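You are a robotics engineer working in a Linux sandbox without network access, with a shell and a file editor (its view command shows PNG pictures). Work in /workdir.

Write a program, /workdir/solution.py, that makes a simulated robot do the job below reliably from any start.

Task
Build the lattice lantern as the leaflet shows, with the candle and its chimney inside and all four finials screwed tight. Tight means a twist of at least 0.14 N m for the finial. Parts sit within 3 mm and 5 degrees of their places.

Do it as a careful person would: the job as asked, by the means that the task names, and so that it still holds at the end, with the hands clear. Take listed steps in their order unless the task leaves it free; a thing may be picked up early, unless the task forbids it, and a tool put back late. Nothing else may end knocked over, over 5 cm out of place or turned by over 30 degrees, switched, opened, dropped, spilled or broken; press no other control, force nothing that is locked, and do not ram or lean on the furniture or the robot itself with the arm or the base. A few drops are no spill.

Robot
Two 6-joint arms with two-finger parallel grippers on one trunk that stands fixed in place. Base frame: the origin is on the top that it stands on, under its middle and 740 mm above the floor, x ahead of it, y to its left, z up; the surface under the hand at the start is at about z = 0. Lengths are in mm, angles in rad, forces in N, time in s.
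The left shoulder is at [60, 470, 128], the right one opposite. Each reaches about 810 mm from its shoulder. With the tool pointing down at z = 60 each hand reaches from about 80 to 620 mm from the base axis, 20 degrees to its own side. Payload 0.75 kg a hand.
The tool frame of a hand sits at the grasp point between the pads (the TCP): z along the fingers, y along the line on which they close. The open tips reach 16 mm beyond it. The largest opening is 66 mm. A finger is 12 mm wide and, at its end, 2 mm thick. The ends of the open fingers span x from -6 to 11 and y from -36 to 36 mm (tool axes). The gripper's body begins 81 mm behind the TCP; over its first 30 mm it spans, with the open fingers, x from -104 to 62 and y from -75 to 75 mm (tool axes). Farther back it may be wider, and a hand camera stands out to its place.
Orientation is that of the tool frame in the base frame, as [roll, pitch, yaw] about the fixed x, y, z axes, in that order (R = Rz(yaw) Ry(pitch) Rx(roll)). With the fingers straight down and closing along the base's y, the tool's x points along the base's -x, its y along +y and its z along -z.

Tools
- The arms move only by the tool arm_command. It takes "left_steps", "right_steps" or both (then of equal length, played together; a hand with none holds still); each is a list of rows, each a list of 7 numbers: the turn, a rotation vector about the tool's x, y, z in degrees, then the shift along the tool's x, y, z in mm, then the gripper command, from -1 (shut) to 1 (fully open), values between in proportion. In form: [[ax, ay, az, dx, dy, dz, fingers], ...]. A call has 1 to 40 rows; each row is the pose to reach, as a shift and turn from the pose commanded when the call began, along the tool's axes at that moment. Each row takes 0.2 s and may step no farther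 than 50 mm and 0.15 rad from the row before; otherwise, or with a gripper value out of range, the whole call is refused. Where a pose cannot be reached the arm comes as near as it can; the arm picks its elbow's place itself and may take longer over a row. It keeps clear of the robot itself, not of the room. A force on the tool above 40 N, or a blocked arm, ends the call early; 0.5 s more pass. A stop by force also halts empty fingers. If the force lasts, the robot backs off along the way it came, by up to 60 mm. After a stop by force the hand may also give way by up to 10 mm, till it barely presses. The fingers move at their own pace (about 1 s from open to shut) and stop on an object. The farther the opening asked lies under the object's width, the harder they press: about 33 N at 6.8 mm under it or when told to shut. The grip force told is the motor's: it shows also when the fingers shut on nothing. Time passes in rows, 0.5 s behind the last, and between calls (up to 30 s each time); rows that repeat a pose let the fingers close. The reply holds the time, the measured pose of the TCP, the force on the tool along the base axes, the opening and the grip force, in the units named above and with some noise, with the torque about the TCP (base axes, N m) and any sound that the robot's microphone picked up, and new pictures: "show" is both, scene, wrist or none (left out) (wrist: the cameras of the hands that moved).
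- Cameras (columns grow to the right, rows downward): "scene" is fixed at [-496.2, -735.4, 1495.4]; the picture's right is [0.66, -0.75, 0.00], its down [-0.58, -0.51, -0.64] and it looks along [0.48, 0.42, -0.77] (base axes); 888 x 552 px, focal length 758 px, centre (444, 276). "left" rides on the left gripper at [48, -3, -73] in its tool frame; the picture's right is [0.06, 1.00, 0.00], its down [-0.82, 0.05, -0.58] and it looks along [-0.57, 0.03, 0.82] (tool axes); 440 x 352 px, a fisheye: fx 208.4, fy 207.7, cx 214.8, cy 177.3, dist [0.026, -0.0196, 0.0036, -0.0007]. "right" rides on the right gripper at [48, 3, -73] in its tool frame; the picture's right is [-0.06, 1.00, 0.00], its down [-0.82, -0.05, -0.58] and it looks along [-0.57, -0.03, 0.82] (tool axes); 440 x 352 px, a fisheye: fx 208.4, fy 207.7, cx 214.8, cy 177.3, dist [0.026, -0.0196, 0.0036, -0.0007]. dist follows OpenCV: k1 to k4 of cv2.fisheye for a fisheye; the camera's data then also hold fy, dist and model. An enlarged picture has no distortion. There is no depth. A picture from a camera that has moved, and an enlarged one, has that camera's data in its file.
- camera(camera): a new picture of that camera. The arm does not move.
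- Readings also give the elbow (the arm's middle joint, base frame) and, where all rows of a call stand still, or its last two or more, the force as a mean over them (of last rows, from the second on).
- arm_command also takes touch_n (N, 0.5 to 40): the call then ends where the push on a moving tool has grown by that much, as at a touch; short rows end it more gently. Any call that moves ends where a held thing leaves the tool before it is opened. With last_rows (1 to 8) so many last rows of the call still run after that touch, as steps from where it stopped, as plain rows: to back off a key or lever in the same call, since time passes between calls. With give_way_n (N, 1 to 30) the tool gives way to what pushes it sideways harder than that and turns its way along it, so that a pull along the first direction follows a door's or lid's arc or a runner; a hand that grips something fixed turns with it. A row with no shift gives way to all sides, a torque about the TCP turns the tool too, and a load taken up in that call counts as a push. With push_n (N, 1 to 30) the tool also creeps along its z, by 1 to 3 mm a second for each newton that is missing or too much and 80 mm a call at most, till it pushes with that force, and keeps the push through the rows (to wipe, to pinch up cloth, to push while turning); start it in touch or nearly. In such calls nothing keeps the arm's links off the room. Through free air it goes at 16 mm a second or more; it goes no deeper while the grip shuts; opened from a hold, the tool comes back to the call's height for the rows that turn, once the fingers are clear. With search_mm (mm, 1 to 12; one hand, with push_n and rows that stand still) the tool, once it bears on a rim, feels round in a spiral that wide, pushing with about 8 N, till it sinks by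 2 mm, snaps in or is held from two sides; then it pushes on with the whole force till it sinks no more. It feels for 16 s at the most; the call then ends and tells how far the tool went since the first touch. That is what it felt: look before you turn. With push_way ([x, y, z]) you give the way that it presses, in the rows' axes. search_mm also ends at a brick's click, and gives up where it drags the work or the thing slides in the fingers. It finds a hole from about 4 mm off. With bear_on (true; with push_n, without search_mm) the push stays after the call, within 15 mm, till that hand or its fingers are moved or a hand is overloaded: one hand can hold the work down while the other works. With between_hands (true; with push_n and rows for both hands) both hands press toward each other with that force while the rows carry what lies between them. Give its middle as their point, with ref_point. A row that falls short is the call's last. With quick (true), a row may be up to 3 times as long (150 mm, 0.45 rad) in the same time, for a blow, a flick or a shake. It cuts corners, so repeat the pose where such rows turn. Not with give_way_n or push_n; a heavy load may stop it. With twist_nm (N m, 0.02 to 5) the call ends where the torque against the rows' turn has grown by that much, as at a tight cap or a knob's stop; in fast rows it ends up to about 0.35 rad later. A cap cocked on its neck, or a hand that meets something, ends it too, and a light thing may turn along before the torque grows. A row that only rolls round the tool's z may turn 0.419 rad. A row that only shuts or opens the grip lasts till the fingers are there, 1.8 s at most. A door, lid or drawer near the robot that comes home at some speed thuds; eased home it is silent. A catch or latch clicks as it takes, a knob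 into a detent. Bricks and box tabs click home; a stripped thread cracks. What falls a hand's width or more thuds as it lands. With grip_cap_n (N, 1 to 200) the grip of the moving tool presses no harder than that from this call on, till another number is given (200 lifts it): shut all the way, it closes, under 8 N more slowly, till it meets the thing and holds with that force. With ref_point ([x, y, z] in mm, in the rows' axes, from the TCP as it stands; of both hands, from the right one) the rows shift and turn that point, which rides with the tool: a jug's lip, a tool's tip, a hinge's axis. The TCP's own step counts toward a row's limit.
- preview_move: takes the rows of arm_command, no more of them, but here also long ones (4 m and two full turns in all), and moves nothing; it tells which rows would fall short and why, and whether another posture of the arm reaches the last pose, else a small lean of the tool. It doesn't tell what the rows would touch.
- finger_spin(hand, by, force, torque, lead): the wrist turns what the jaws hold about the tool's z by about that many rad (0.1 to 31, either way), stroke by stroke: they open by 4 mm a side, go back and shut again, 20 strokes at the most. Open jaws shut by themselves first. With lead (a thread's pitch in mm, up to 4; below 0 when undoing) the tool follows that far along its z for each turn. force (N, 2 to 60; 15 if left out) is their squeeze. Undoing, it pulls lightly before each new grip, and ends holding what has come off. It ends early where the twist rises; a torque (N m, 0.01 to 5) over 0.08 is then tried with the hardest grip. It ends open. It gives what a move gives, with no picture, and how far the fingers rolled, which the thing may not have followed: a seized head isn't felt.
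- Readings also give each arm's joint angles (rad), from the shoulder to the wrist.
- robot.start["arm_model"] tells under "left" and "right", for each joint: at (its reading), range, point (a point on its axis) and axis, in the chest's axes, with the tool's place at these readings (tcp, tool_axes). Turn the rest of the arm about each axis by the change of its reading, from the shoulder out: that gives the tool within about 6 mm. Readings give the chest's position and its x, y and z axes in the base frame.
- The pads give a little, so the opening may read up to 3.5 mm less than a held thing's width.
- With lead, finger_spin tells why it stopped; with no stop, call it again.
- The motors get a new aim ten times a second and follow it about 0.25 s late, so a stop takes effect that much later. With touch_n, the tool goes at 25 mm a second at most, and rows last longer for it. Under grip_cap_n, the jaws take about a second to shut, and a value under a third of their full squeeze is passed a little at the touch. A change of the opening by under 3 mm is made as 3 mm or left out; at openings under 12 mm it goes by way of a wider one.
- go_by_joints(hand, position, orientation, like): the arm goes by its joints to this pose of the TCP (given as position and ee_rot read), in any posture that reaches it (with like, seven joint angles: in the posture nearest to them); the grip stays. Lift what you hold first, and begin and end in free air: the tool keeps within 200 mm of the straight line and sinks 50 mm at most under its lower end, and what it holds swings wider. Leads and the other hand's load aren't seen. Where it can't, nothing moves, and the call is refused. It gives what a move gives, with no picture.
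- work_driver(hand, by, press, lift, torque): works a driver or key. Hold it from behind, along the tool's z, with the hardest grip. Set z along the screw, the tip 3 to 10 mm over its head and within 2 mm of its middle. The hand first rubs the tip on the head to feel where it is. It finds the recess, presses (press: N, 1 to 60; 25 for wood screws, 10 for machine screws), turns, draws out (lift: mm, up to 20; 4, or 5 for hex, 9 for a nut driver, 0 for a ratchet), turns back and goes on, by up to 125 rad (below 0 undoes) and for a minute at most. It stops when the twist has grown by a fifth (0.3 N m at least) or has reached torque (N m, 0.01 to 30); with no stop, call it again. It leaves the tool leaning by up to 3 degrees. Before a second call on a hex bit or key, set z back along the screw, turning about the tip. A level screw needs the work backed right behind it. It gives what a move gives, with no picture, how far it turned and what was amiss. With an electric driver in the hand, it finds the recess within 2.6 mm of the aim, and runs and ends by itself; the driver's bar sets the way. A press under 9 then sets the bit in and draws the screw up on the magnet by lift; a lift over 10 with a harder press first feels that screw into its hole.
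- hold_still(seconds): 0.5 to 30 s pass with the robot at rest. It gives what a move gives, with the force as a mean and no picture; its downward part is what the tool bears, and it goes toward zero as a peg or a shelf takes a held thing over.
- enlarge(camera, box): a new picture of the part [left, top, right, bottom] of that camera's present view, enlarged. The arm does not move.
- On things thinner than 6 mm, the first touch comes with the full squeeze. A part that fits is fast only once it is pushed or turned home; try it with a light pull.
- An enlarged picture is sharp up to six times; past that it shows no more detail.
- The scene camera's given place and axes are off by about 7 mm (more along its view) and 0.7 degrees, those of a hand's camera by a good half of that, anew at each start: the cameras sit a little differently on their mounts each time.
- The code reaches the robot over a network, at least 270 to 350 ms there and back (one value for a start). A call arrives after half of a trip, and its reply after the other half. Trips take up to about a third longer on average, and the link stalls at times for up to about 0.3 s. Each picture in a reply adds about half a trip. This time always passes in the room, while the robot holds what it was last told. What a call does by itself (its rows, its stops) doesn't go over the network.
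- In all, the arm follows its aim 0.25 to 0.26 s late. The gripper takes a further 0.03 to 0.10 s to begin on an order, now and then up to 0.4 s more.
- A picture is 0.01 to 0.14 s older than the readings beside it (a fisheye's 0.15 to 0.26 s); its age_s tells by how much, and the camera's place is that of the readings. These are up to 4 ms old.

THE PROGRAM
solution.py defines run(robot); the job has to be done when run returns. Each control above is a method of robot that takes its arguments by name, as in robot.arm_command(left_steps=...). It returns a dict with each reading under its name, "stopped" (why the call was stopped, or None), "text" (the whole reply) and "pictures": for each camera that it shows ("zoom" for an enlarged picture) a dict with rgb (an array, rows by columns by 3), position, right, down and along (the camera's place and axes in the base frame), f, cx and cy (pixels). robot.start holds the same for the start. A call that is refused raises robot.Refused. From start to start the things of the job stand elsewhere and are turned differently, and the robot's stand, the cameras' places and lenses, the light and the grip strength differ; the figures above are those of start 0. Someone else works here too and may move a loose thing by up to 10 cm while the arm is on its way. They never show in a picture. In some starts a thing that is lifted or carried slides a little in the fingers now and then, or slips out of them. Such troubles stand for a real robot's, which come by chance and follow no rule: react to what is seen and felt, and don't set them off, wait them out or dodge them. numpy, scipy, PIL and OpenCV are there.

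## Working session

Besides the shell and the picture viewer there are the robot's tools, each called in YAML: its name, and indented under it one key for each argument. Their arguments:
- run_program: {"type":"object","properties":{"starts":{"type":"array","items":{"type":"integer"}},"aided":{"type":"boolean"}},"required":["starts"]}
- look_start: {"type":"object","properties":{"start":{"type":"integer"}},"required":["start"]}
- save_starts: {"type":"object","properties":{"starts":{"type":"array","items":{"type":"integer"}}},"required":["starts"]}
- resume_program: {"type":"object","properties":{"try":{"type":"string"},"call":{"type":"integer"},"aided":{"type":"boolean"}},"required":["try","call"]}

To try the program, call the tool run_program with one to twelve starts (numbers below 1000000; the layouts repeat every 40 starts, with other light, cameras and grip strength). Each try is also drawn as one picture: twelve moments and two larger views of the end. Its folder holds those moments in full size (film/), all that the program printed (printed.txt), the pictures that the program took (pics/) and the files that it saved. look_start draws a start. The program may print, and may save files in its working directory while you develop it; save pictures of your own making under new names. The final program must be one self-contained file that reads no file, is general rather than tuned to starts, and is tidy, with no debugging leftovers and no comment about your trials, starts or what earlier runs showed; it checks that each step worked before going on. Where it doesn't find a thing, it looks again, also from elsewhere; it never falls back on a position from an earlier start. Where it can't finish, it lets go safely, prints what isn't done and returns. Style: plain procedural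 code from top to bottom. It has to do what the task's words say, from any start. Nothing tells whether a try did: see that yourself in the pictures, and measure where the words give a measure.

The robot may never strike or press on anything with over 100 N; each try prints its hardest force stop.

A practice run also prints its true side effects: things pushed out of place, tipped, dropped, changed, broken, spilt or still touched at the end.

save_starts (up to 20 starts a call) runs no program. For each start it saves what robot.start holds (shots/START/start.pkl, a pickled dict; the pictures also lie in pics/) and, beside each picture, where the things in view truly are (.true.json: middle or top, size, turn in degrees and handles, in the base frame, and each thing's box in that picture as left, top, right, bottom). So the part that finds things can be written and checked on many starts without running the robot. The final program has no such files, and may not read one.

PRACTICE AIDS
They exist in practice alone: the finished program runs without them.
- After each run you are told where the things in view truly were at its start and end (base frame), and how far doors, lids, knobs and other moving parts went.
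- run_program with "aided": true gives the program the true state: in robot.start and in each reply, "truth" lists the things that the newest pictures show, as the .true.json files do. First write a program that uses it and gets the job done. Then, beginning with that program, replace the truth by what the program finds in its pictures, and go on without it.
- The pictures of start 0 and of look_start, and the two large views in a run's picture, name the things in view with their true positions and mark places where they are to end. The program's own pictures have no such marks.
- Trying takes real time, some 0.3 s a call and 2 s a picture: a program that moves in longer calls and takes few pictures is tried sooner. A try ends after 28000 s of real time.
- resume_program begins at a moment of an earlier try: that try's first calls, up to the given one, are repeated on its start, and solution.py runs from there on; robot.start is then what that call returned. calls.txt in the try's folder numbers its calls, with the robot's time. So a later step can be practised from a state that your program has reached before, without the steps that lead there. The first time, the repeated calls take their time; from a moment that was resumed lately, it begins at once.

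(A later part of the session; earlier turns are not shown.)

```bash
cd /workdir && cat src/f_search.py
```

```text
# ---------------------------------------------------------------- finding things

WORK_AREA = np.array([[50.0, -550.0], [570.0, 420.0]])
UNKNOWN = {"kind": "unknown", "T": np.eye(4)}
COUNTS = {"frame": 1, "hood": 1, "post": 4, "cup": 1, "candle": 1, "panel": 4, "chimney": 1, "finial": 4}
TINTS = {"candle": (1, -1, 0), "finial": (0, 1, -1)}
RESTS = {  # the ways a thing can rest: its lean in degrees, the turn after which it looks the same, steps in that turn
    "base": [(0, 90, 24)], "frame": [(0, 90, 24)], "hood": [(0, 90, 15)], "cup": [(0, 360, 1)],
    "candle": [(0, 360, 1), (90, 180, 18)], "chimney": [(0, 360, 1), (90, 180, 24)],
    "post": [(0, 90, 6), (90, 180, 36)], "panel": [(0, 180, 30)],
    "finial": [(0, 360, 1), (102, 360, 20), (140, 360, 12)]}


def ground(points):
    """The height of the table, or of the board where that lies under the points."""
    if "board" not in CELL:
        return np.full(len(points), 12.0)
    local = (points[:, :2] - CELL["board"]["T"][:2, 3]) @ CELL["board"]["T"][:2, :2]
    return 12.0 * np.all(np.abs(local) < SHAPES["board"]["corners"].max(0)[:2], 1)


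def unexplained(view, known):
    """The pixels that show none of the known things, and are not on the picture's border."""
    free = np.pad(np.ones(view["rgb"].shape[:2], np.uint8)[2:, 2:], 1)
    for thing in known + view["robot"]:
        for body in SHAPES[thing["kind"]]["solids"]:
            points = apply(thing["T"], body["points"][:, :3])
            points = points[apply(inverse(view["T"]), points)[:, 2] > 20]
            if len(points) > 2 and points[:, 2].max() > 14 and thing is not UNKNOWN:
                hull = cv2.convexHull(project(view, points).round().astype(np.int32))
                cv2.polylines(cv2.fillConvexPoly(free, hull, 0), [hull], True, 0, 5)
    return free > 0


def edge_maps(view, glass):
    """For eight directions, how much each pixel speaks for an edge, as an odd number."""
    size = 1 + 2 * max(1, round(1.3 * view["f"] / view["range"]))
    if glass not in view["maps"]:
        maps, floor, (dx, dy) = [], 2.5 + 0.04 * view["rgb"].mean(2), gradients(view["rgb"], glass)
        for angle in np.arange(8) * np.pi / 8:
            cos, sin = float(np.cos(angle)), float(np.sin(angle))
            clean = np.maximum(length(dx * sin - dy * cos) - 1.5 * length(dx * cos + dy * sin) - 0.7, 0)
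            maps.append(cv2.blur(cv2.dilate(clean / (clean + floor), np.ones((size, size))), (3, 3)))
        clutter = cv2.blur(sum(maps) / 8, (3 * size, 3 * size))
        view["maps"] = {glass: np.array([(100 * (edges - 0.6 * clutter) - 15).astype(np.int8) | 1 for edges in maps])}
    return view["maps"][glass]


def clues(view, kind, known):
    """The edges, and the small patches in the colour of this kind of thing, that no known thing accounts for."""
    tint, free = np.log(view["rgb"] + 12) @ np.float32(TINTS.get(kind, (0, 0, 0))), unexplained(view, known)
    tinted = np.float32(free & (tint > np.percentile(np.append(tint[free], 0), 70) + 0.35))
    near, wide = [cv2.blur(tinted, (1 + int(size * view["f"] / view["range"]),) * 2) for size in (24, 90)]
    return edge_maps(view, kind == "chimney") * free, 0.7 * (near - wide)


def evidence(view, maps, colour, thing, shifts):
    """How much the view speaks for the thing after each of the small shifts, and how much of it is then in sight."""
    eye, middle = view["T"][:3, 3], middle_of(thing)
    points, ways = contour(thing, eye)
    few = np.arange(0, len(points), 1 + len(points) // 100)
    few = few[~hidden(eye, points[few], [thing])]
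    pixels = project(view, points[few])
    strides = project(view, points[few] + ways[few]) - pixels
    bins = np.round(np.arctan2(strides[:, 1], strides[:, 0]) * 8 / np.pi).astype(np.int32) % 8
    cells, cell = np.unique(np.round((points[few] - middle) / (50, 50, 20)), axis=0, return_inverse=True)
    anchors = middle + cells[:, None] * (50, 50, 20)
    moved = project(view, anchors + shifts) - project(view, anchors)
    columns, rows = [np.clip(moved[..., k].round().astype(np.int32)[cell.ravel()] + pixels[:, k, None].round().astype(np.int32),
                             0, maps.shape[2 - k] - 1) for k in (0, 1)]
    values = maps.take((bins[:, None] * maps.shape[1] + rows) * maps.shape[2] + columns)
    tint = sample(colour, project(view, middle + shifts)[None])[0]
    return [values.sum(0) / (100 * len(few) + 1) + tint, np.count_nonzero(values, 0) / (len(few) + 1)]


def resting_turns(kind):
    return [turn(z=np.radians((k - steps // 2) * period / steps)) @ turn(x=np.radians(lean))
            for lean, period, steps in RESTS[kind] for k in range(steps)]


def search(kind, views, known, centres, turns, pitch):
    """Poses of a thing that rests near one of the centres in one of the turns, the likeliest first."""
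    grid = np.mgrid[-12 * pitch:12.5 * pitch:pitch, -12 * pitch:12.5 * pitch:pitch, 0:13:6].reshape(3, -1).T
    maps, found = [clues(view, kind, known) for view in views], []
    for centre, R in product(centres, turns):
        centred = pose(-middle_of({"kind": kind, "T": R})) @ R
        low = apply(centred, SHAPES[kind]["corners"]).min(0)
        levels = [ground(grid[:, :2] + centre + low[:2] * corner) for corner in CORNERS]
        shifts = grid[(grid[:, 2] >= np.min(levels, 0)) & (grid[:, 2] <= np.max(levels, 0))]
        thing = {"kind": kind, "T": shift(*centre, -low[2]) @ centred}
        total = np.zeros((2, len(shifts)))
        for view, (edges, colour) in zip(views, maps):
            if length(view["focus"][:2] - centre) < 230 and inside(view, project(view, (*centre, -low[2])), -60):
                total += evidence(view, edges, colour, thing, shifts)
        scores = total[0] / (total[1] + 1)
        for _ in range(2):
            best = scores.argmax()
            found.append({"kind": kind, "T": pose(shifts[best]) @ thing["T"], "score": scores[best]})
            scores[length(shifts - shifts[best]) < 18] = -9
    return sorted(found, key=lambda guess: -guess["score"])


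def distinct(guesses, count, apart):
    """The first few guesses whose bottoms or middles lie apart from those of all earlier ones."""
    chosen = []
    for guess in guesses:
        if len(chosen) < count and all(length(middle_of(guess) - middle_of(other)) > apart for other in chosen):
            chosen.append(guess)
    return chosen


def patches(area, size):
    """The middles of squares of that size that cover the area."""
    xs, ys = [along([low], [high], (high - low) / np.ceil((high - low) / size))[:, 0] for low, high in np.transpose(area)]
    return [(x, y) for y in ys for x in xs]


def unsure(views):
    """Leave the views the small error that calibration does not take away."""
    return [freedom([view], [0.4] * 3 + [0.0015] * 3, view["focus"]) for view in views]


def refit(views, targets, frees, reaches, left_out=None):
    """Fit the targets among all known things, and leave the views where they were believed to be."""
    support = fit(views, targets, all_but(left_out), frees + unsure(views), reaches)
    for view in views:
        view["T"] = view["believed"]
    return support


def pin_down(guess, views):
    """The best fitting pose close to a guess, also among poses that lean over the board's edge."""
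    kind, centre, random = guess["kind"], middle_of(guess), np.random.default_rng(CELL["calls"])
    views = [view for view in views if inside(view, project(view, centre), -20)]
    turns = resting_turns(kind) + [pose(axes=guess["T"][:3, :3])]
    if np.ptp(ground(around(guess, 8))) > 0:
        most = 0.9 if kind == "finial" else 0.4
        turns += [turn(*np.eye(3)[k % 2] * random.uniform(-most, most)) @ turns[random.integers(len(turns))]
                  for k in range(6 * len(turns) + 20)]
    guesses = search(kind, views, all_but(guess), [centre[:2]], turns, 1.2)[:5]
    for thing in guesses:
        free = freedom([thing], [1.5, 1.5, 1.5, 0.04, 0.04, 0.08], middle_of(thing))
        thing["support"] = refit(views, [thing], [free], (3, 2, 1.5), guess)
    return max(guesses, key=lambda thing: thing["support"])


def end_for_end(thing):
    return thing["T"] @ shift(z=SHAPES[thing["kind"]]["corners"][:, 2].max()) @ turn(x=np.pi)


def inspect(guess, views):
    """Look at a guess from close by; on a lying candle, also for the end that has the wick."""
    hand = "left" if middle_of(guess)[1] > 0 else "right"
    park(OTHER[hand])
    watch(hand, middle_of(guess), [ARMS[OTHER[hand]]["joints"]], (280, 420), (0.8, 1.5))
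    close = snap(hand, around(guess, 30))
    thing = pin_down(guess, close + views)
    if thing["kind"] == "candle" and lean_of(thing["T"]) > 1:
        wicks = [{"kind": "wick", "T": T, "candle": T} for T in (thing["T"], end_for_end(thing))]
        for wick in wicks:
            wick["support"] = fit(close + views, [wick], [thing], [freedom([wick], [0.7, 0.7, 0, 0, 0, 0])], (2,))
        log('WICK', [w['support'] for w in wicks])
        thing["T"] = max(wicks, key=lambda wick: wick["support"])["candle"]
    return thing


def missing(kind):
    return COUNTS[kind] - sum(thing["kind"] == kind for thing in THINGS)


def has_room(thing):
    others = [other for other in THINGS if other["kind"] in RESTS]
    return gap([thing], bodies(others)) > -4 and all(length(middle_of(thing) - middle_of(other)) > 14 for other in others)


def identify(kind, views, area):
    """Add to the known things those of a kind that the views show within the area."""
    guesses = search(kind, views, THINGS, patches(area, 100), resting_turns(kind), 4)
    guesses = [pin_down(guess, views) for guess in distinct(guesses, missing(kind) + (6 if kind == "finial" else 3), 18)]
    for thing in sorted(guesses, key=lambda guess: -guess["support"]):
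        if missing(kind) and thing["support"] > 0.26 and has_room(thing):
            first = thing
            if thing["support"] < 0.5 or lean_of(thing["T"]) > 1:
                thing = inspect(thing, views)
            log('ID', kind, middle_of(thing).round(), 'lean %d s %.2f -> %.2f' % (np.degrees(lean_of(thing['T'])), first['support'], thing['support']))
            if thing["support"] > 0.42 and has_room(thing):
                THINGS.append(thing)


def find_board(views):
    boards = [{"kind": "board", "T": shift(*CELL["base"]["T"][:2, 3] + (x, y))} for x in (-20, -80, 40) for y in (0, -60, 60)]
    for board in boards:
        board["support"] = fit(views, [board], THINGS, [freedom([board], [15, 15, 0, 0, 0, 0.015])], (35, 8, 3))
        if board["support"] > 0.35:
            break
    CELL["board"] = max(boards, key=lambda board: board.get("support", 0))
    THINGS.append(CELL["board"])


def look_down(hand, target):
    obstacles = bodies(THINGS)
    choices = [joints for joints in viewpoints(hand, target, (330, 420), (0.9, 1.5), 1500)
               if gap(moving_parts(hand, joints), obstacles) >= 30]
    travel(hand, min(choices, key=lambda joints: abs(joints[5]) + abs(joints[3]) + 3 * tool_pose(hand, joints)[2, 2],
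                     default=ARMS[hand]["joints"]))


def find_base():
    for hand in HANDS:
        look_down(hand, (340, 0, 0))
        for view in snap(hand, block(200, 500, -160, 160, 0, 100)):
            guesses = distinct(search("base", [view], [], patches([[200, -200], [500, 200]], 100), resting_turns("base"), 4), 3, 12)
            for base in guesses:
                base["support"] = fit([view], [base], [], [freedom([base], [4, 4, 10, 0.04, 0.04, 0.04])], (22, 8, 3, 2))
            base = max(guesses, key=lambda guess: guess["support"])
            if base["support"] > 0.45:
                CELL["base"] = {"kind": "base", "T": shift(*base["T"][:2, 3], 12) @ turn(z=yaw_of(base["T"]))}
                return
        park(hand)
    raise Setback("the lantern's base is not to be seen")


def survey(area):
    """Pictures of an area, from the fixed camera and from the hands."""
    park_both()
    views = [view for x, y in patches(area, 270) for view in snap("scene", square(140, 30, x, y))]
    for x, y in patches(area, 200):
        hand = "left" if y > 0 else "right"
        park(OTHER[hand])
        look_down(hand, (x, y, 30))
        views += snap(hand, square(110, 40, x, y))
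    return views


def look_for(kinds, areas):
    """Search one area after the other, with the hands kept high, till no thing of these kinds is missing."""
    park_both()
    THINGS[:] = all_but(UNKNOWN) + [UNKNOWN]
    try:
        for area in areas:
            views = survey(area) if any(map(missing, kinds)) else []
            if "board" not in CELL:
                find_board(views)
            for kind in filter(missing, kinds):
                identify(kind, views, area)
    finally:
        THINGS[:] = all_but(UNKNOWN)


def find_again(thing):
    """Search for a thing that has been moved or has fallen, first near the place where it last was."""
    if "seat" in thing:
        del thing.pop("seat")["part"]
    THINGS[:] = all_but(thing)
    centre = np.clip(middle_of(thing)[:2], WORK_AREA[0] + 100, WORK_AREA[1] - 100)
    look_for([thing["kind"]], [(centre - 130, centre + 130), WORK_AREA])
```

```bash
cd /workdir && cat src/g_grasp.py src/h_handle.py
```

```text
# ---------------------------------------------------------------- choosing grasps

PAD = np.array([3.0, 0.0, 10.0])
LIFT = 45.0


def pinches(width, spots, tilts, twists=(0,)):
    """Poses of the tool in a part's own axes: the pads at a spot, the hand tilted from the part's top by so many
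    degrees and, over a part that lies, twisted about the vertical."""
    return [{"width": width, "tilt": tilt, "merit": -0.04 * abs(tilt - 15) - 0.15 * abs(twist),
             "grip": pose(spot) @ turn(x=np.radians(twist)) @ turn(y=np.pi + np.radians(tilt)) @ pose(-PAD)}
            for spot, tilt, twist in product(spots, tilts, twists)]


PARTS = {  # the grip force, the equal turns round the part's axis, the lean in degrees from which it rights itself
    kind: {"squeeze": squeeze, "turns": turns, "rocks": rocks, "pinches": ways} for kind, squeeze, turns, rocks, ways in (
        ("rod", 33, 24, 0, pinches(5, [(0, 0, 142)], range(-20, 31, 10))),
        ("cup", 20, 24, 0, pinches(60, [(0, 0, 12)], range(-30, 41, 10))),
        ("candle", 15, 24, 8, pinches(32, [(0, 0, 49)], range(-110, 111, 10))),
        ("chimney", 15, 24, 0, pinches(52, [(0, 0, 92)], range(-110, 111, 10))),
        ("post", 33, 4, 0, pinches(22, [(0, 0, 115)], [-90, *range(-65, 66, 5), 90])),
        ("panel", 33, 2, 0, pinches(5, [(x, 0, 112) for x in (0, -25, 25)], range(-70, 71, 10))),
        ("frame", 33, 4, 0, pinches(30, [(0, 52, 7.5), (0, -52, 7.5)], range(-30, 31, 10))),
        ("hood", 25, 4, 0, pinches(23, [(0, 0, 42)], range(-30, 41, 10))),
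        ("finial", 25, 24, 24, pinches(21, [(-3, 0, 9)], [0]) + pinches(21, [(1, 0, 9)], [30, 60, 70])
         + pinches(21, [(-1, 0, 9)], [-30, -60, -70]) + pinches(21, [(0, 0, 6)], [100, 130, 160, -100, -130, -160])
         + pinches(25, [(0, 0, 6)], [70, 100, 130, -70, -100, -130], [25, -25])
         + pinches(30, [(0, 0, 13)], [70, 100, 130, -70, -100, -130], [55, -55])
         + pinches(30, [(0, y, 13) for y in (0, -4, 4)], [95, -95], [90])))}


def surroundings(*left_out):
    """The solids of everything else, and of the loose things alone."""
    others = all_but(*left_out)
    return bodies(others), bodies([thing for thing in others if thing["kind"] not in ("room", "board")])


def merit(hand, tool, heights, opening, solids):
    """How good it is to move the hand straight up or down through these heights above the pose tool."""
    postures = [reach(hand, shift(z=height) @ tool) for height in heights] if abs(tool[2, 1]) < 0.3 else [None]
    if any(joints is None for joints in postures) or np.ptp(postures, axis=0).max() > 1.2:
        return -np.inf
    room = 20.0
    for joints in postures:
        parts = arm_parts(hand, joints, opening)
        room = min(gap(parts[1:3], solids[0], room), gap(parts[3:], solids[1], room) + 3)
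        if room < 4 or gap(parts[3:], solids[0], 0) < 0:
            return -np.inf
    return 12 * np.log(room / 20) + min(map(comfort, postures)) - 100 * tool[2, 1] ** 2


def best_turn(way, grip, T, heights, spare, solids):
    """Of the poses in which a thing at T looks the same, the one that suits the grip best, with its merit."""
    turns = PARTS[way["thing"]["kind"]]["turns"]
    level = np.arctan2(T[2, 1], T[2, 0]) if turns > 4 else 0
    poses = [T @ turn(z=level + 2 * np.pi * k / turns) for k in range(turns)]
    merits = [merit(way["hand"], S @ grip, heights, min(66, way["width"] + spare), solids) for S in poses]
    return max(merits), poses[np.argmax(merits)]


def ranked(plans):
    return sorted([plan for plan in plans if plan["merit"] > -np.inf], key=lambda plan: -plan["merit"])


def takings(thing, solids, tilts=(0, 180), hands=HANDS):
    """The ways to take a thing where it is, the best first. Lying posts and chimneys have no upper end."""
    kind, poses, found = thing["kind"], [thing["T"]], []
    if kind in ("post", "chimney") and lean_of(thing["T"]) > 1:
        poses.append(end_for_end(thing))
    for hand, pinch, T in product(hands, PARTS[kind]["pinches"], poses):
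        if tilts[0] <= abs(pinch["tilt"]) <= tilts[1]:
            way = dict(pinch, hand=hand, thing=thing)
            worth, start = best_turn(way, pinch["grip"], T, (0, LIFT / 2, LIFT), 14, solids)
            found.append(dict(way, merit=pinch["merit"] + worth, start=start))
    return ranked(found)


def moves(ways, goal, solids, hover=LIFT, drops=(0,), rocks=0):
    """The ways that also serve to lower the thing to goal from hover mm above, and let it go some drop higher."""
    found = []
    for way, drop in product(ways, drops):
        lean = np.clip(np.radians(abs(way["tilt"]) - 38) - lean_of(goal), 0, np.radians(rocks))
        rock, raised = turn(y=-np.sign(way["tilt"]) * lean), shift(z=way["width"] / 2 * np.sin(lean) * (1 + lean_of(goal)))
        worth, end = best_turn(way, rock @ way["grip"], raised @ goal, np.linspace(drop, hover, 4), 8, solids)
        found.append(dict(way, merit=way["merit"] + worth - 0.4 * drop, end=end @ rock, drop=drop))
    return ranked(found)


def free_spots(thing, radius, solids, hands):
    """Level places out of the lantern's way with room for a thing, those at the easiest reach of the hands first."""
    spots, random = [], np.random.default_rng(CELL["calls"])
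    for x, y in random.uniform((105, -480), (470, 380), (500, 2)):
        levels = ground(np.array(square(radius + 12, 0, x, y)))
        if np.ptp(levels) == 0 and np.abs((x, y) - HOME).max() > 115 + radius:
            T = shift(x, y, levels[0])
            if gap([{"kind": "finial", "T": T}], solids[1], radius + 25) >= radius + 25:
                spots.append(T)
    return sorted(spots, key=lambda T: max(abs(length((T - SHOULDERS[hand])[:2, 3]) - 380) for hand in hands))


def moves_aside(thing, hands, lying=False):
    """Ways to stand or lay a thing on a free spot from which one of the hands can take it on."""
    kind, solids, found = thing["kind"], surroundings(thing), []
    ways, corners = takings(thing, solids, (0, 180 if lying else 90)), SHAPES[kind]["corners"]
    ways = [way for hand in HANDS for way in [way for way in ways if way["hand"] == hand][:5]]
    lean = turn(y=np.radians(RESTS[kind][int(lying)][0]))
    rest = pose(-middle_of({"kind": kind, "T": lean}) * (1, 1, 0) - UP * apply(lean, corners)[:, 2].min()) @ lean
    for hand in hands if ways else ():
        shared = [hand] if any(way["hand"] == hand for way in ways) else HANDS
        for count, spot in enumerate(free_spots(thing, length(apply(rest, corners)[:, :2]).max(), solids, shared)[:80]):
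            if count < 12 or not found:
                goal = spot @ turn(z=np.arctan2(*(SHOULDERS[hand] - spot)[1::-1, 3]) + 0.5 * (count % 3 - 1)) @ rest
                for onward in takings({"kind": kind, "T": goal}, solids, (60, 60) if lying else (0, 0), [hand])[:1]:
                    found += [dict(plan, merit=plan["merit"] + onward["merit"])
                              for plan in moves(ways, goal, solids, rocks=PARTS[kind]["rocks"])]
    return ranked(found)



# ---------------------------------------------------------------- taking things and putting them in place

def miss(hand, T, point):
    """How far a point (tool frame) is from where it would be with the tool at T."""
    return difference(T @ pose(point), tool_pose(hand) @ pose(point))


def steer(hand, T, point, within, tries=5):
    for _ in range(tries):
        if length(miss(hand, T, point) * (1, 1, 0.2, 20, 20, 40)) < within:
            break
        servo(hand, T, point)


def squeeze(plan):
    set_fingers(plan["hand"], 0, PARTS[plan["thing"]["kind"]]["squeeze"])
    if not min(plan["width"] - 4.5, 0.55 * plan["width"]) < ARMS[plan["hand"]]["width"] < plan["width"] + 4:
        raise Setback(f"the fingers missed the {plan['thing']['kind']}")


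def grasp(plan):
    hand, thing = plan["hand"], plan["thing"]
    arm, kind = ARMS[hand], thing["kind"]
    park(OTHER[hand])
    thing["T"] = plan["start"]
    travel(hand, posture(hand, shift(z=LIFT) @ thing["T"] @ plan["grip"]), min(66.0, plan["width"] + 14.0))
    spread = [2, 2, 0.5, 0.015, 0.015, 0.04] if lean_of(thing["T"]) < 0.1 else [2, 2, 1, 0.04, 0.04, 0.05]
    if refit(look_at(around(thing, 15), (hand, "scene")), [thing], [freedom([thing], spread)], (7, 2.5, 1.5)) < 0.3:
        raise Setback(f"the {kind} is not where it was")
    tool = thing["T"] @ plan["grip"]
    move_straight(hand, shift(z=18) @ tool)
    steer(hand, shift(z=16) @ tool, PAD, 1.5, 3)
    move_straight(hand, shift(z=1) @ tool, 6)
    steer(hand, tool, PAD, 0.7, 3)
    squeeze(plan)
    arm.update(held=thing, grasp=inverse(tool_pose(hand)) @ thing["T"])
    plan["start"] = thing["T"]


def rise(hand, height):
    """Go straight up by that height, or by as much of it as is in reach."""
    while height > 10 and reach(hand, shift(z=height) @ tool_pose(hand), 0.05) is None:
        height -= 10
    move_straight(hand, shift(z=height) @ tool_pose(hand), 8)


def let_go(plan, height=LIFT):
    arm = ARMS[plan["hand"]]
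    arm["held"] = None
    set_fingers(plan["hand"], arm["opening"] or max(plan["width"], arm["width"]) + 8)
    rise(plan["hand"], height)


def set_down(plan, T):
    """Bring the held thing to the pose T on the table, and let it go."""
    hand = plan["hand"]
    tool = shift(z=2.5 if lean_of(T) > 1 else 0) @ T @ inverse(ARMS[hand]["grasp"])
    travel(hand, posture(hand, shift(z=LIFT) @ tool))
    move_straight(hand, shift(z=22) @ tool, 8)
    steer(hand, shift(z=20) @ tool, ARMS[hand]["grasp"][:3, 3], 1, 3)
    move_straight(hand, tool, 3)
    steer(hand, tool, PAD, 0.3, 1)
    let_go(plan)


def check_place(hand, thing):
    """Look how a thing has come to rest under the hand, and search for it where it is not there."""
    found = pin_down(thing, look_at(around(thing, 35), (hand, "scene")))
    log('PLACE', thing['kind'], middle_of(found) - middle_of(thing), np.degrees(lean_of(found['T'])), found['support'])
    thing["T"] = found["T"]
    if found["support"] < 0.45 or (thing["kind"] == "candle" and lean_of(thing["T"]) > 1):
        rise(hand, 100)
        find_again(thing)


def locate(views, thing, spread, about=None, axes=None):
    """Fit the lantern and then a thing at it to the same views, so that the one is known closely against the other."""
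    base, seated = CELL["base"], [other for other in all_but(thing) if "seat" in other]
    marks = [other for other in seated if other["kind"] in GUIDES.values()]
    frees = ([freedom([base] + seated, [1.5, 1.5, 0, 0, 0, 0.015])] + unsure(views)
             + [freedom([mark], [0.15, 0.15, 0, 0.001, 0.001, 0.004]) for mark in marks])
    fit(views, [base] + marks, THINGS, frees, (6, 2))
    free = freedom([thing], spread, about, axes)
    fit(views, [thing], THINGS, [free], (4 * max(spread), 2.5))
    fit(views, [thing, base] + marks, THINGS, [free] + frees, (1.5,))


def measure(hand, seat, slip):
    """Find where the held thing lies in the fingers, and where the lantern is."""
    arm, tool = ARMS[hand], tool_pose(hand)
    points = np.vstack([around(arm["held"], 12), ball(apply(place_of(seat), (0, 0, seat["entry"] - 10)), 45)])
    locate(look_at(points, (hand, OTHER[hand], "scene")), arm["held"], slip * np.array([1, 0.4, 1, 0.008, 0.025, 0.008]),
           apply(tool, PAD), tool[:3, :3])
    arm["grasp"] = inverse(tool) @ arm["held"]["T"]


SEATS = [{"kind": kind, "T": T, "entry": entry, "depth": depth, "hover": hover} for kind, entry, depth, hover, places in (
    ("cup", 4, 4, 130, [shift(z=22)]), ("candle", 8, 8, 90, [shift(z=26)]), ("chimney", 14, 9, 85, [shift(z=26)]),
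    ("post", 146, 9, 162, [shift(x, y, 16) for y in (-52, 52) for x in (52, -52)]),
    ("panel", 119, 9, 145, [turn(z=k * np.pi / 2) @ shift(0, -52, 22) for k in (0, 1, 3, 2)]),
    ("frame", 21, 9, 38, [shift(z=141)]), ("finial", 9, 4.5, 26, [shift(x, y, 153) for x, y in RODS]),
    ("hood", 6, 6, 50, [shift(z=147)])) for T in places]
GUIDES = {"candle": "cup", "chimney": "cup", "panel": "post", "hood": "frame"}


def place_of(seat):
    """Where a part belongs, given the play of the parts that guide it."""
    T = CELL["base"]["T"] @ seat["T"]
    guides = [thing for thing in THINGS if "seat" in thing and thing["kind"] == GUIDES.get(seat["kind"])
              and length(difference(thing["T"], T)[:2]) < 60]
    tops = [apply(guide["T"] - CELL["base"]["T"] @ guide["seat"]["T"], UP * SHAPES[guide["kind"]]["corners"].max(0))
            for guide in guides]
    return shift(*np.mean(tops, 0)[:2]) @ T if guides else T


def tool_over(hand, seat, height):
    return place_of(seat) @ shift(z=height) @ inverse(ARMS[hand]["grasp"])


def height_over(thing, seat):
    return thing["T"][2, 3] - place_of(seat)[2, 3]


def sway(hand, T, sizes):
    """Press towards T while the hand sways to and fro through it, in ever new directions."""
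    command = commands_for(hand, [posture(hand, T)])[0]
    k = np.arange(24)[:, None]
    swings = np.sin(np.pi * k / 23) * np.cos([1.0, 1.0, 0, 0.9, 0.9, 0.7] * k) * np.cos(0.3 * k - np.pi / 2 * np.arange(6))
    send(hand, [nudged(command, swing * sizes) for swing in swings])


def enter(hand, seat):
    """Start the held thing into its seat."""
    arm, entry, depth = ARMS[hand], seat["entry"], seat["depth"]
    for attempt in range(4):
        move_straight(hand, tool_over(hand, seat, entry + 7), 8)
        measure(hand, seat, 1)
        steer(hand, tool_over(hand, seat, entry + 3), arm["grasp"][:3, 3], 0.6)
        for height in (entry, entry - 2, entry - 4, entry - depth):
            if height_over(arm["held"], seat) > max(height, 1.0):
                servo(hand, tool_over(hand, seat, max(height, height_over(arm["held"], seat) - 4)), arm["grasp"][:3, 3], 0.8)
        for size in (2, 3):
            if height_over(arm["held"], seat) > entry - depth / 2:
                sway(hand, tool_over(hand, seat, entry - 6), np.array([size, size, 0, 0, 0, 0.01]))
        if height_over(arm["held"], seat) < entry - depth / 2:
            return
        move_straight(hand, tool_over(hand, seat, entry + 14), 8)
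    raise Setback(f"the {seat['kind']} does not go in")


def push_home(hand, seat, drop):
    arm, kind = ARMS[hand], seat["kind"]
    if height_over(arm["held"], seat) > drop + 30:
        set_fingers(hand, 0, 4)
        while height_over(arm["held"], seat) > drop + 12:
            before = height_over(arm["held"], seat)
            move_straight(hand, tool_over(hand, seat, max(drop + 8, before - 30)), 5)
            if height_over(arm["held"], seat) > before - 2:
                raise Setback(f"the {kind} sticks")
    move_straight(hand, tool_over(hand, seat, drop - 1), 4)
    if not drop and height_over(arm["held"], seat) > 1:
        sway(hand, tool_over(hand, seat, -2), np.array([1.5, 1.5, 0, 0.015, 0.015, 0.04]))


def roll(hand, angle, stride, **options):
    """Roll the wrist to that angle."""
    by = angle - ARMS[hand]["joints"][5]
    send(hand, [ARMS[hand]["command"] @ turn(z=a) for a in np.linspace(0, by, 2 + int(abs(by) / stride))[1:]], **options)


def screw(plan):
    """Turn a finial down stroke by stroke till it stands a twist well over the one asked for."""
    hand, seat, finial = plan["hand"], plan["seat"], plan["thing"]
    arm = ARMS[hand]
    arm["held"] = None
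    park(OTHER[hand])
    for stroke in range(12):
        try:
            roll(hand, 2.75, 0.14, twist_nm=0.2)
        except Setback:
            for _ in range(6):
                roll(hand, arm["joints"][5] + 0.02, 0.01)
                log('  twist', arm['twist'], arm['joints'][5], lead_of(hand)[5])
                if arm["twist"] > 0.22:
                    seat["tight"] = True
                    return
        set_fingers(hand, 34)
        roll(hand, -2.8, 0.4)
        finial["T"] = place_of(seat) @ shift(z=max(0, 4 - 0.7 * stroke))
        locate(look_at(ball(finial["T"][:3, 3], 60), (hand, "scene")), finial, [0.3, 0.3, 1.5, 0, 0, 0])
        log('  H', height_over(finial, seat), np.degrees(yaw_of(CELL['base']['T'])))
        upright = turn(z=np.arctan2(*tool_pose(hand)[1::-1, 0])) @ turn(x=np.pi)
        steer(hand, pose(apply(place_of(seat), (0, 0, 20.5))) @ upright, (0, 0, 12), 0.6, 4)
        squeeze(plan)
    raise Setback("the finial does not get tight")


def insert(plan):
    """Take a part to its seat, or take hold again of one that is not yet home."""
    hand, thing, seat = plan["hand"], plan["thing"], plan["seat"]
    seat["T"] = seat["T"] @ inverse(place_of(seat)) @ plan["end"]
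    grasp(plan)
    if "part" not in seat:
        rise(hand, LIFT)
        postures = [posture(hand, tool_over(hand, seat, z)) for z in (seat["entry"], plan["drop"], seat["hover"])]
        travel(hand, postures[-1])
        watch(OTHER[hand], apply(place_of(seat), (0, 0, seat["entry"] + 5)), postures)
        measure(hand, seat, 2.5)
        enter(hand, seat)
        seat["part"], thing["seat"] = thing, seat
    if seat["kind"] == "finial":
        screw(plan)
    else:
        push_home(hand, seat, plan["drop"])
    let_go(plan, LIFT if seat["entry"] > 100 else max(LIFT, seat["hover"]))


def is_seated(seat, hand):
    """Look whether the part that the hand has let go sits in its seat."""
    thing = seat["part"]
    if ARMS[OTHER[hand]]["parked"]:
        watch(OTHER[hand], apply(place_of(seat), (0, 0, seat["entry"] + 5)), [ARMS[hand]["joints"]])
    views, results = look_at(around(thing, 30), (*HANDS, "scene")), []
    for thing["T"] in (place_of(seat) @ shift(z=2), thing["T"]):
        locate(views, thing, [1, 1, 3, 0.015, 0.015, 0.06], middle_of(thing))
        results.append((thing["support"], inverse(place_of(seat)) @ thing["T"]))
    support, offset = max(results, key=lambda result: result[0])
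    thing["T"], period = place_of(seat) @ offset, 2 * np.pi / PARTS[seat["kind"]]["turns"]
    twisted = period > 1 and abs((yaw_of(offset) + period / 2) % period - period / 2) > 0.06
    log("RESULT", thing["kind"], difference(offset, np.eye(4)) * DEG, [r[0].round(2) for r in results])
    if support < 0.3:
        find_again(thing)
    elif length(offset[:2, 3]) < 2.3 and offset[2, 3] < 1.8 and lean_of(offset) < 0.045 and not twisted:
        return seat["kind"] != "finial" or "tight" in seat
    elif seat["kind"] not in ("post", "panel", "frame", "finial"):
        del thing["seat"], seat["part"]
    return False
```

```bash
cd /workdir && cat src/i_job.py; echo ------; cat /tmp/main.py; echo ------; cat /tmp/m_post.py; echo -----; cat tools/hooks.py; echo ----; cat tools/id_test.py; echo ----; cat tools/env.py; cat tools/build.sh tools/dv.sh
```

```text
# ---------------------------------------------------------------- the job

def plans_for(seat):
    """Ways to get on with a seat: a move straight to it or, failing that, to a spot from where it can go on."""
    kind, goal = seat["kind"], place_of(seat)
    tilts = (0, 0) if kind == "finial" else (0, 70)
    if "part" in seat:
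        period = 2 * np.pi / PARTS[kind]["turns"]
        return [dict(way, seat=seat, drop=0, end=goal @ turn(z=round(yaw_of(inverse(goal) @ way["start"]) / period) * period))
                for way in takings(seat["part"], surroundings(seat["part"]), tilts)]
    hands = [hand for hand in HANDS if SIDE[hand] * seat["T"][1, 3] > -10]
    loose = sorted([thing for thing in THINGS if thing["kind"] == kind and "seat" not in thing],
                   key=lambda thing: -SIDE[hands[0]] * thing["T"][1, 3])
    drops = (0, 10, 20, 30) if kind in ("post", "panel") else (0,)
    plans = ranked([dict(plan, seat=seat) for thing in loose for solids in [surroundings(thing)]
                    for plan in moves(takings(thing, solids, tilts), goal, solids, seat["hover"], drops)])
    for thing in loose if kind != "panel" else ():
        plans = plans or moves_aside(thing, hands) or plans_to_free(thing)
    return plans


def plans_to_free(thing):
    """Ways to move a thing to any open place, or else to move away a neighbour that is in the way of that."""
    plans = moves_aside(thing, HANDS) or (moves_aside(thing, HANDS, True) if lean_of(thing["T"]) > 1 else [])
    for other in all_but(thing) if not plans and not takings(thing, surroundings(thing)) else ():
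        if other["kind"] in MOVABLE and "seat" not in other and takings(thing, surroundings(thing, other)):
            plans = plans or moves_aside(other, HANDS, lean_of(other["T"]) > 1)
    return plans


def carry_out(plans):
    if not plans:
        raise Setback("no hand can take the part as it lies")
    plan = CELL["under way"] = plans[0]
    log("PLAN", plan["thing"]["kind"], plan["hand"], 'tilt', plan["tilt"], 'drop', plan["drop"], 'merit %.0f' % plan["merit"], plan['start'][:3, 3].round(), 'lean %d' % np.degrees(lean_of(plan['start'])), 'seat' if 'seat' in plan else plan['end'][:3, 3].round())
    if "seat" in plan:
        plan["seat"]["hand"] = plan["hand"]
        insert(plan)
    else:
        grasp(plan)
        rise(plan["hand"], LIFT)
        set_down(plan, plan["end"])
    del CELL["under way"]
    if "seat" not in plan:
        check_place(plan["hand"], plan["thing"])


def recover():
    """After a move that broke off: put back what is still held, draw back, and find out where the part is."""
    if "under way" not in CELL:
        return
    plan = CELL["under way"]
    hand, thing, seat = plan["hand"], plan["thing"], plan.get("seat")
    if ARMS[hand]["adrift"]:
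        fix_command(hand)
    held = ARMS[hand]["held"] and ARMS[hand]["width"] > plan["width"] / 2
    over = seat and length(difference(thing["T"], place_of(seat))[:2]) < 10
    if over and (not held or height_over(thing, seat) < seat["entry"] - seat["depth"] / 2):
        seat["part"], thing["seat"] = thing, seat
    if held and "seat" not in thing and thing["kind"] != "rod":
        set_down(plan, plan["start"])
    else:
        let_go(plan, 130 if over and seat["entry"] < 100 else LIFT)
    del CELL["under way"]
    if "seat" not in thing and thing["kind"] != "rod":
        check_place(hand, thing)


def persist(step, tries):
    """Repeat a step till it reports that it is done."""
    for _ in range(tries):
        try:
            recover()
            if step():
                return
        except (Setback, CELL["robot"].Refused) as setback:
            print(f"Trying again: {setback}."); log('SETBACK', setback)
    raise Setback("it did not work in many tries")


def fill(seat):
    """One move towards filling a seat. Tells whether it is filled."""
    if "part" in seat and is_seated(seat, seat["hand"]):
        return True
    if missing(seat["kind"]):
        look_for([seat["kind"]], [WORK_AREA])
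    carry_out(plans_for(seat))
    return False


HOME = np.array([287.0, 0.0])
MOVABLE = ("cup", "candle", "chimney", "hood", "finial")


def draw_near():
    """One move towards having the base where both hands reach all of it. Tells whether it is there."""
    base, plans = CELL["base"], []
    for thing in [thing for thing in THINGS if thing["kind"] in MOVABLE]:
        built = {"kind": "lantern" if thing["kind"] in ("finial", "hood") else "base", "T": shift(*HOME, 12)}
        if gap([thing], bodies([built])) < 12 or not takings(thing, (bodies([built, ROOM]), bodies([built]))):
            plans = plans or plans_to_free(thing)
    finials = [thing for thing in THINGS if thing["kind"] == "finial"]
    solids, pulls = surroundings(base, *finials)[1], [(base["T"], None)]
    for (x, y), angle in product(RODS, np.radians([0, -22, 22, -45, 45])):
        way = apply(turn(z=angle), unit((x, y, 0)))
        for distance in range(5, 35 if angle else 100, 5):
            T = base["T"] @ pose((x, y, 0) + distance * way) @ turn(z=distance * np.sin(angle) / 225) @ shift(-x, -y)
            if gap([dict(base, T=T)], solids) < min(7, gap([base], solids)):
                break
            pulls.append((T, shift(x, y)))

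    def cost(T, corner):
        crowding = sum(max(0, 95 - np.abs(apply(inverse(T), middle_of(finial))).max()) for finial in finials)
        return length(T[:2, 3] - HOME) ** 2 / 30 + 500 * yaw_of(T) ** 2 + crowding ** 2 / 14 + 2.5 * (corner is not None)

    T, corner = min(pulls, key=lambda pull: cost(*pull))
    if plans:
        carry_out(plans)
    elif corner is not None:
        pull({"kind": "rod", "T": base["T"] @ corner}, shift(*((T - base["T"]) @ corner)[:2, 3]))
    return not plans and corner is None


def pull(rod, motion):
    base, plans = CELL["base"], takings(rod, surroundings())
    if not plans:
        raise Setback("no hand can take the base by its rod")
    hand, before = plans[0]["hand"], rod["T"]
    CELL["under way"] = plans[0]
    grasp(plans[0])
    move_straight(hand, shift(z=2) @ motion @ tool_pose(hand), 4)
    let_go(plans[0])
    del CELL["under way"]
    base["T"] = shift(*(rod["T"] - before)[:2, 3]) @ base["T"]
    free = freedom([base], [3, 3, 0, 0, 0, 0.1], rod["T"][:3, 3])
    refit(look_at(around(base, 25), (hand, "scene")), [base], [free], (25, 8, 3, 1.5))
    log('BASE', base['T'][:2, 3], np.degrees(yaw_of(base['T'])))


def begin(robot):
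    pictures = robot.start["pictures"]
    CELL.update(robot=robot, calls=-1, lenses=pictures, scene=camera_pose(pictures["scene"]))
    for hand in HANDS:
        ARMS[hand] = {"stand": SHOULDERS[hand], "zero": np.zeros(6), "held": None, "opening": 66.0,
                      "adrift": True, "parked": False}
    take_readings(robot.start)
    for hand, arm in ARMS.items():
        arm["mount"] = arm["given mount"] = inverse(arm["read"]) @ camera_pose(pictures[hand])
    THINGS[:] = [ROOM, UNKNOWN]


def get_bearings():
    park_both()
    find_base()
    calibrate()
    THINGS.append(CELL["base"])
    return True


def take_stock():
    """Find the parts. Finials that are hidden now can wait till the board is clearer."""
    look_for(COUNTS, [WORK_AREA])
    if any(missing(kind) for kind in COUNTS if kind != "finial"):
        return False
    THINGS.extend([{"kind": "holder", "T": thing["T"]} for thing in THINGS if thing["kind"] == "panel"])
    return True


------
def run(robot):
    try:
        begin(robot); persist(get_bearings,3); log(CELL['misfits']); checkpoint('calibrated')
        persist(take_stock,3); checkpoint('stock')
        if LAST>=0: persist(draw_near,16); checkpoint('towed')
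        for k,seat in enumerate(SEATS[:max(0,LAST)]):
            persist(lambda: fill(seat),TRIES); checkpoint('seat%d'%k)
        park_both(); print('ALL DONE')
    except Exception: log(traceback.format_exc()); print(traceback.format_exc()[-200:]); checkpoint('end')
LAST=17; TRIES=8
------
def low_plan(seat, axis):
    post = seat['part']; solids = surroundings(post); found = []
    for hand, pinch, k in product(HANDS, pinches(22, [(0, 0, 76)], range(-10, 21, 5)), range(4)):
        T = place_of(seat) @ shift(z=6) @ turn(z=k * np.pi / 2); tool = T @ pinch['grip']
        if axis is None or abs(tool[axis, 1]) > 0.7:
            found.append(dict(pinch, hand=hand, thing=post, k=k, merit=-0.1 * abs(pinch['tilt']) + merit(hand, tool, (-3, 30, 60, 80), 36, solids)))
    return ranked(found)[0]
def tool_of(p, seat): return place_of(seat) @ shift(z=6) @ turn(z=p['k'] * np.pi / 2) @ p['grip']
def see(seat, hand):
    post = seat['part']; post['T'] = place_of(seat) @ shift(z=3)
    locate(look_at(around(post, 30), (hand, 'scene')), post, [1, 1, 3, 0.015, 0.015, 0.06], middle_of(post))
    d = difference(inverse(CELL['base']['T']) @ post['T'], inverse(CELL['base']['T']) @ place_of(seat)) * DEG
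    return d
def hover(seat, axis):
    p = low_plan(seat, axis); hand = p['hand']; park(OTHER[hand])
    travel(hand, posture(hand, shift(z=80) @ tool_of(p, seat)), 36)
    d = see(seat, hand); tool = tool_of(p, seat)
    move_straight(hand, shift(z=20) @ tool); steer(hand, shift(z=18) @ tool, PAD, 1.5, 2)
    move_straight(hand, tool, 6); steer(hand, tool, PAD, 0.7, 3)
    return p, hand, tool, d
def strokes(hand, tool, points, stride=1.0):
    P = [np.zeros(3)] + [np.array(p, float) for p in points]
    rows = [r for a, b in zip(P, P[1:]) for r in list(np.linspace(a, b, 2 + int(length(b - a) / stride))[1:]) + [b]]
    follow(hand, [posture(hand, pose(r @ np.array([np.cross(tool[:3, 1], -UP), tool[:3, 1], -UP])) @ tool) for r in rows])
def attempt(seat, method, axis):
    p, hand, tool, d0 = hover(seat, axis if method in 'AB' else None)
    if method == 'A':
        set_fingers(hand, 27); strokes(hand, tool, [(0, 5, 0), (0, -5, 0), (0, 0, 0)])
    if method == 'B':
        for s in (1, -1):
            move_straight(hand, tool @ shift(y=2 * s)); set_fingers(hand, 0, 3); set_fingers(hand, 32)
    if method == 'C':
        set_fingers(hand, 0, 1.5); strokes(hand, tool, [(3, 3, 0), (-3, -3, .5), (3, 3, 1), (3, -3, 1), (-3, 3, 1.5), (3, -3, 2), (0, 0, 3)], 1.7)
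    if method == 'D':
        set_fingers(hand, 0, 12); move_straight(hand, shift(z=5) @ tool, 3)
        strokes(hand, tool, [(2.5 * a, 2.5 * b, -2 + .5 * k) for k, (a, b) in enumerate([(1, 1), (-1, -1), (1, 1), (-1, -1), (1, 1), (-1, -1), (1, 1), (-1, -1), (1, 1), (0, 0)])], 1.8)
    if method == 'E':
        set_fingers(hand, 25); strokes(hand, tool, [(4, 4, 0), (-4, -4, 0), (0, 0, 0), (4, -4, 0), (-4, 4, 0), (0, 0, 0)], 1.5)
    set_fingers(hand, 36); rise(hand, 70); d = see(seat, hand)
    log('EXP', method, axis, hand, p['tilt'], 'yaxis', tool[:2, 1].round(), d0, '->', d, 'OK' if d[2] < 2 else 'no', round(seat['part']['support'], 2))
    return d[2] < 2
def reset(seat):
    p, hand, tool, d0 = hover(seat, None); r = np.random.default_rng(CELL['calls'])
    set_fingers(hand, 0, 20); move_straight(hand, shift(z=14) @ tool, 4)
    move_straight(hand, shift(*r.choice([-1, 1], 2), 9) @ tool, 4); set_fingers(hand, 36); rise(hand, 70); d = see(seat, hand)
    log('RESET', d); return d[2] > 2
def experiment(seat, first):
    count = 0; seated = False
    while count < 14:
        if seated:
            if count >= (7 if first else 0): return
            if not reset(seat): count += 0.5; continue
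        CELL['m'] = CELL.get('m', CELL['calls']) + 1; method = 'ABCDE'[CELL['m'] % 5]; count += 1
        seated = attempt(seat, method, 0) or (method in 'AB' and attempt(seat, method, 1))
_plans_for = plans_for
def fill(seat):
    if "part" in seat and is_seated(seat, seat["hand"]): return True
    if "part" in seat and seat['kind'] == 'post':
        if seat.get('tried', 0) > 1: raise KeyError('post')
        seat['tried'] = seat.get('tried', 0) + 1
        experiment(seat, 'm' not in CELL); seat['hand'] = 'left' if ARMS['right']['parked'] else 'right'; return False
    if missing(seat["kind"]): look_for([seat["kind"]], [WORK_AREA])
    carry_out(plans_for(seat)); return False
-----
# ---- development hooks (never in the final program)
import pickle, time, traceback, os
np.set_printoptions(suppress=True, linewidth=220, precision=2)
def log(*a):
    with open('dev.txt', 'a') as f: print(CELL.get('calls'), *a, file=f)
def dump(name, obj):
    with open(name, 'ab') as f: pickle.dump(obj, f)
def state(): return ({k: v for k, v in CELL.items() if k != 'robot'} | {'lenses': {c: dict(l, rgb=np.broadcast_to(np.uint8(0), l['rgb'].shape[:2] + (0,))) for c, l in CELL['lenses'].items()}}, ARMS, THINGS)
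def checkpoint(tag):
    log('CHECKPOINT', tag, 'cpu', round(time.process_time())); dump('states.pkl', (CELL['calls'], tag, state()))
def restore(robot, blob):
    c, a, t = pickle.loads(blob); CELL.update(c, robot=robot); ARMS.update(a); THINGS[:] = [{'unknown': UNKNOWN, 'room': ROOM}.get(x['kind'], x) for x in t]
def slim(v): return {k: x for k, x in v.items() if k not in ('rgb', 'seat', 'maps')}
_snap = snap; ZOOMS = []
def snap(camera, points):
    vs = _snap(camera, points)
    for v in vs: v['call'] = CELL['calls']; ZOOMS.append(0); v['zoom'] = len(ZOOMS) - 1; dump('views.pkl', slim(v))
    return vs
_fit = fit
QUIET = []
def fit(views, targets, things, frees, reaches=(6, 2.5, 1.5)):
    before = [t['T'] for t in targets]; vb = [v['T'] for v in views]
    s = _fit(views, targets, things, frees, reaches)
    if not QUIET and reaches[-1] < 2:
        log(' fit', ' '.join('%s %.2f' % (t['kind'], t.get('support', 0)) for t in targets[:2]), '|', ' '.join('%s%s %.2f/%d' % (v.get('camera', '?')[0], v.get('call'), v.get('support', 0), v.get('seen', 0)) for v in views[:4]), '|',
            *[np.round(f['basis'] @ f['moved'] * [1, 1, 1, 57.3, 57.3, 57.3], 1) for f in frees[:2]])
        dump('fits.pkl', dict(call=CELL['calls'], views=[slim(v) for v in views], targets=[slim(t) for t in targets], things=[slim(t) for t in things], before=before, vb=vb))
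    return s
_take = take_readings
def take_readings(reply):
    r = _take(reply); CELL['reply'] = {k: v for k, v in reply.items() if k not in ('pictures', 'arm_model')}
    dump('reads.pkl', dict(CELL['reply'], call=CELL['calls']))
    if reply['stopped']: log('STOPPED', reply['stopped'])
    return r
_adjust = adjust
def adjust(s):
    m = _adjust(s); CELL['misfits'] = (len(m),len(s)); return m
DEG = np.array([1, 1, 1, 57.3, 57.3, 57.3])
_servo = servo
def servo(hand, T, point, *a, **k):
    e0 = miss(hand, T, point); r = _servo(hand, T, point, *a, **k); e1 = miss(hand, T, point)
    log('  servo', np.round(e1[:3], 1), 'z %.1f' % apply(tool_pose(hand), point)[2])
    return r
_set_fingers = set_fingers
def set_fingers(hand, *a, **k):
    _set_fingers(hand, *a, **k); log('  fingers', hand, a, ARMS[hand]['width'], CELL['reply'][hand + '_grasp_force'], CELL['reply'].get('sound', ''))
_send = send
def send(h, poses, **k):
    J = lambda T: joints_for(inverse(SHOULDERS[h]) @ T)
    q0, c0 = ARMS[h]['joints'], J(ARMS[h]['command'])
    _send(h, poses, **k)
    dump('moves.pkl', dict(call=CELL['calls'], hand=h, q0=q0, c0=c0, rows=[J(T) for T in poses[-4:]], n=len(poses), q1=ARMS[h]['joints'], held=ARMS[h]['held'] and ARMS[h]['held']['kind']))
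_pin = pin_down
def pin_down(guess, views):
    QUIET.append(1); t = _pin(guess, views); QUIET.pop()
    vs = [v for v in views if inside(v, project(v, middle_of(t)), -20)]
    dump('pins.pkl', dict(call=CELL['calls'], views=[slim(v) for v in vs], targets=[slim(t)], things=[slim(x) for x in THINGS]))
    return t
_survey = survey
def survey(area):
    vs = _survey(area); dump('surveys.pkl', dict(call=CELL['calls'], area=area, views=[slim(v) for v in vs], things=[slim(x) for x in THINGS])); log('SURVEY', np.round(area).ravel()); return vs
def _wrap(name):
    f = globals()[name]
    def g(hand, T, *a, **k):
        r = f(hand, T, *a, **k); point = ARMS[hand]['grasp'][:3, 3] if ARMS[hand]['held'] else PAD
        log('  ' + name[:5], '->', np.round(miss(hand, T, point) * DEG, 1), 'z %.1f' % apply(tool_pose(hand), point)[2], 'lead', np.round(lead_of(hand) * 1000).astype(int), 'Fz %d' % CELL['reply'][hand + '_ft_force'][2])
        return r
    globals()[name] = g
_wrap('sway'); _wrap('move_straight')
def relink():
    for t in THINGS:
        if 'seat' in t:
            k = min(range(len(SEATS)), key=lambda k: 1000 * (SEATS[k]['kind'] != t['kind']) + length(difference(SEATS[k]['T'], t['seat']['T'])[:2])); SEATS[k] = t['seat']
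----
# tools/id_test.py RUN.. : search + pin_down on the first survey; * = matches a true thing
exec(open('/workdir/tools/det_test.py').read().split("if __name__")[0])
import resource
for run in sys.argv[1:]:
    s=int(run.split('start')[1])%40; S=loads(rundir(run)+'/surveys.pkl')[0]; set_state(run,S['call']-1); V=[reload_view(run,v) for v in S['views']]; TR=truth(s)
    t00=time.process_time(); find_board(V); print('==',run,'board %.2f %ds'%(CELL['board']['support'],time.process_time()-t00))
    for kind in COUNTS:
        t0=time.process_time(); G=distinct(search(kind,V,THINGS,patches(WORK_AREA,100),resting_turns(kind)[:6 if kind=='post' else 99],4),COUNTS[kind]+2,22); t1=time.process_time(); out=[]
        for g in G:
            if not has_room(g) and THINGS[-1]['kind']==kind and 0: continue
            p=pin_down(g,V); ok=any(k==kind and length(c-middle_of(p))<9 for k,c,_ in TR)
            out.append('%d/%d%s'%(100*g['score'],100*p['support'],('*' if has_room(p) else 'd') if ok else '?%d%s'%(p['seen'],'r' if has_room(p) else '') if p['support']>.42 else ''))
            if (ok or kind=='finial' and p['support']>.48) and has_room(p): THINGS.append(p)
        print('',kind[:3],*out,'MISSING' if missing(kind) else '',end=';')
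    print('\n  total %ds %dMB'%(time.process_time()-t00,resource.getrusage(0).ru_maxrss//1024),flush=True)
----
import os,glob
os.environ['OMP_NUM_THREADS']='1'
exec(compile(''.join(open(f).read() for f in sorted(glob.glob('/workdir/src/[a-y]_*.py'))),'/workdir/solution.py','exec'))
exec(open('/workdir/tools/dev.py').read())
def loads(f):
    out=[]
    with open(f,'rb') as h:
        while True:
            try: out.append(pickle.load(h))
            except EOFError: return out
def rundir(run): return sorted(glob.glob(f'/workdir/runs/{run}'))[-1]
def reload_view(run,v):
    c=loadpic(zooms(run)[v['zoom']]); return {**make_view(c,v['T']),**v}
def set_state(run,call=10**9):
    n,tag,(c,a,t)=[s for s in loads(rundir(run)+'/states.pkl') if s[0]<=call][-1]
    CELL.clear(); CELL.update(c); ARMS.update(a); THINGS[:]=[{'unknown': UNKNOWN, 'room': ROOM}.get(x['kind'], x) for x in t]; return n,tag
class Fake:
    """ideal arms, no pictures"""
    Refused=ValueError
    def __init__(s,start): s.start=start; s.r=dict(start); s.T={h:pose(start[h+'_position'],Rotation.from_euler('xyz',start[h+'_ee_rot']).as_matrix()) for h in HANDS}; s.rows=0; s.n=0
    def out(s):
        for h in HANDS: s.r[h+'_position']=s.T[h][:3,3]; s.r[h+'_ee_rot']=Rotation.from_matrix(s.T[h][:3,:3]).as_euler('xyz')
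        s.n+=1; return s.r
    def go_by_joints(s,hand,position,orientation): s.T[hand]=pose(position,Rotation.from_euler('xyz',orientation).as_matrix()); return s.out()
    def arm_command(s,**k):
        for h in HANDS:
            if h+'_steps' in k:
                P=[np.eye(4)]+[nudged(np.eye(4),np.r_[r[3:6],np.radians(r[:3])]) for r in k[h+'_steps']]
                for a,b in zip(P,P[1:]): d=difference(a,b); assert length(d[:3])<=50 and length(d[3:])<=.15,d
                s.T[h]=s.T[h]@P[-1]; s.rows+=len(P)-1; s.r[h+'_width']=33*(1+k[h+'_steps'][-1][6])
        return s.out()

def zooms(run): return sorted(glob.glob(rundir(run)+'/pics/*zoom.png'),key=lambda f:int(os.path.basename(f).split('_')[0]))
class Replay:
    Refused=ValueError
    def __init__(s,run):
        s.start=pickle.load(open('/workdir/shots/%d/start.pkl'%int(rundir(run).split('start')[1]),'rb')); s.R=loads(rundir(run)+'/reads.pkl')[1:]; s.Z=zooms(run)
    def arm_command(s,**k): return s.R.pop(0)
    go_by_joints=arm_command
    def enlarge(s,**k): return {'pictures':{'zoom':loadpic(s.Z.pop(0))}}
#!/bin/bash
# tools/build.sh main.py  -> dev solution.py
cd /workdir; cat src/[a-y]_*.py tools/hooks.py "$@" > solution.py; python3 -m py_compile solution.py
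#!/bin/bash
cat /workdir/runs/$1/dev.txt | sed 's/  */ /g; s/\[ /[/g; s/ \]/]/g; s/-0\. /0 /g; s/-0\.\]/0]/g; s/\. / /g; s/\.\]/]/g; s/\b0\././g' | cut -c1-${2:-190}
```

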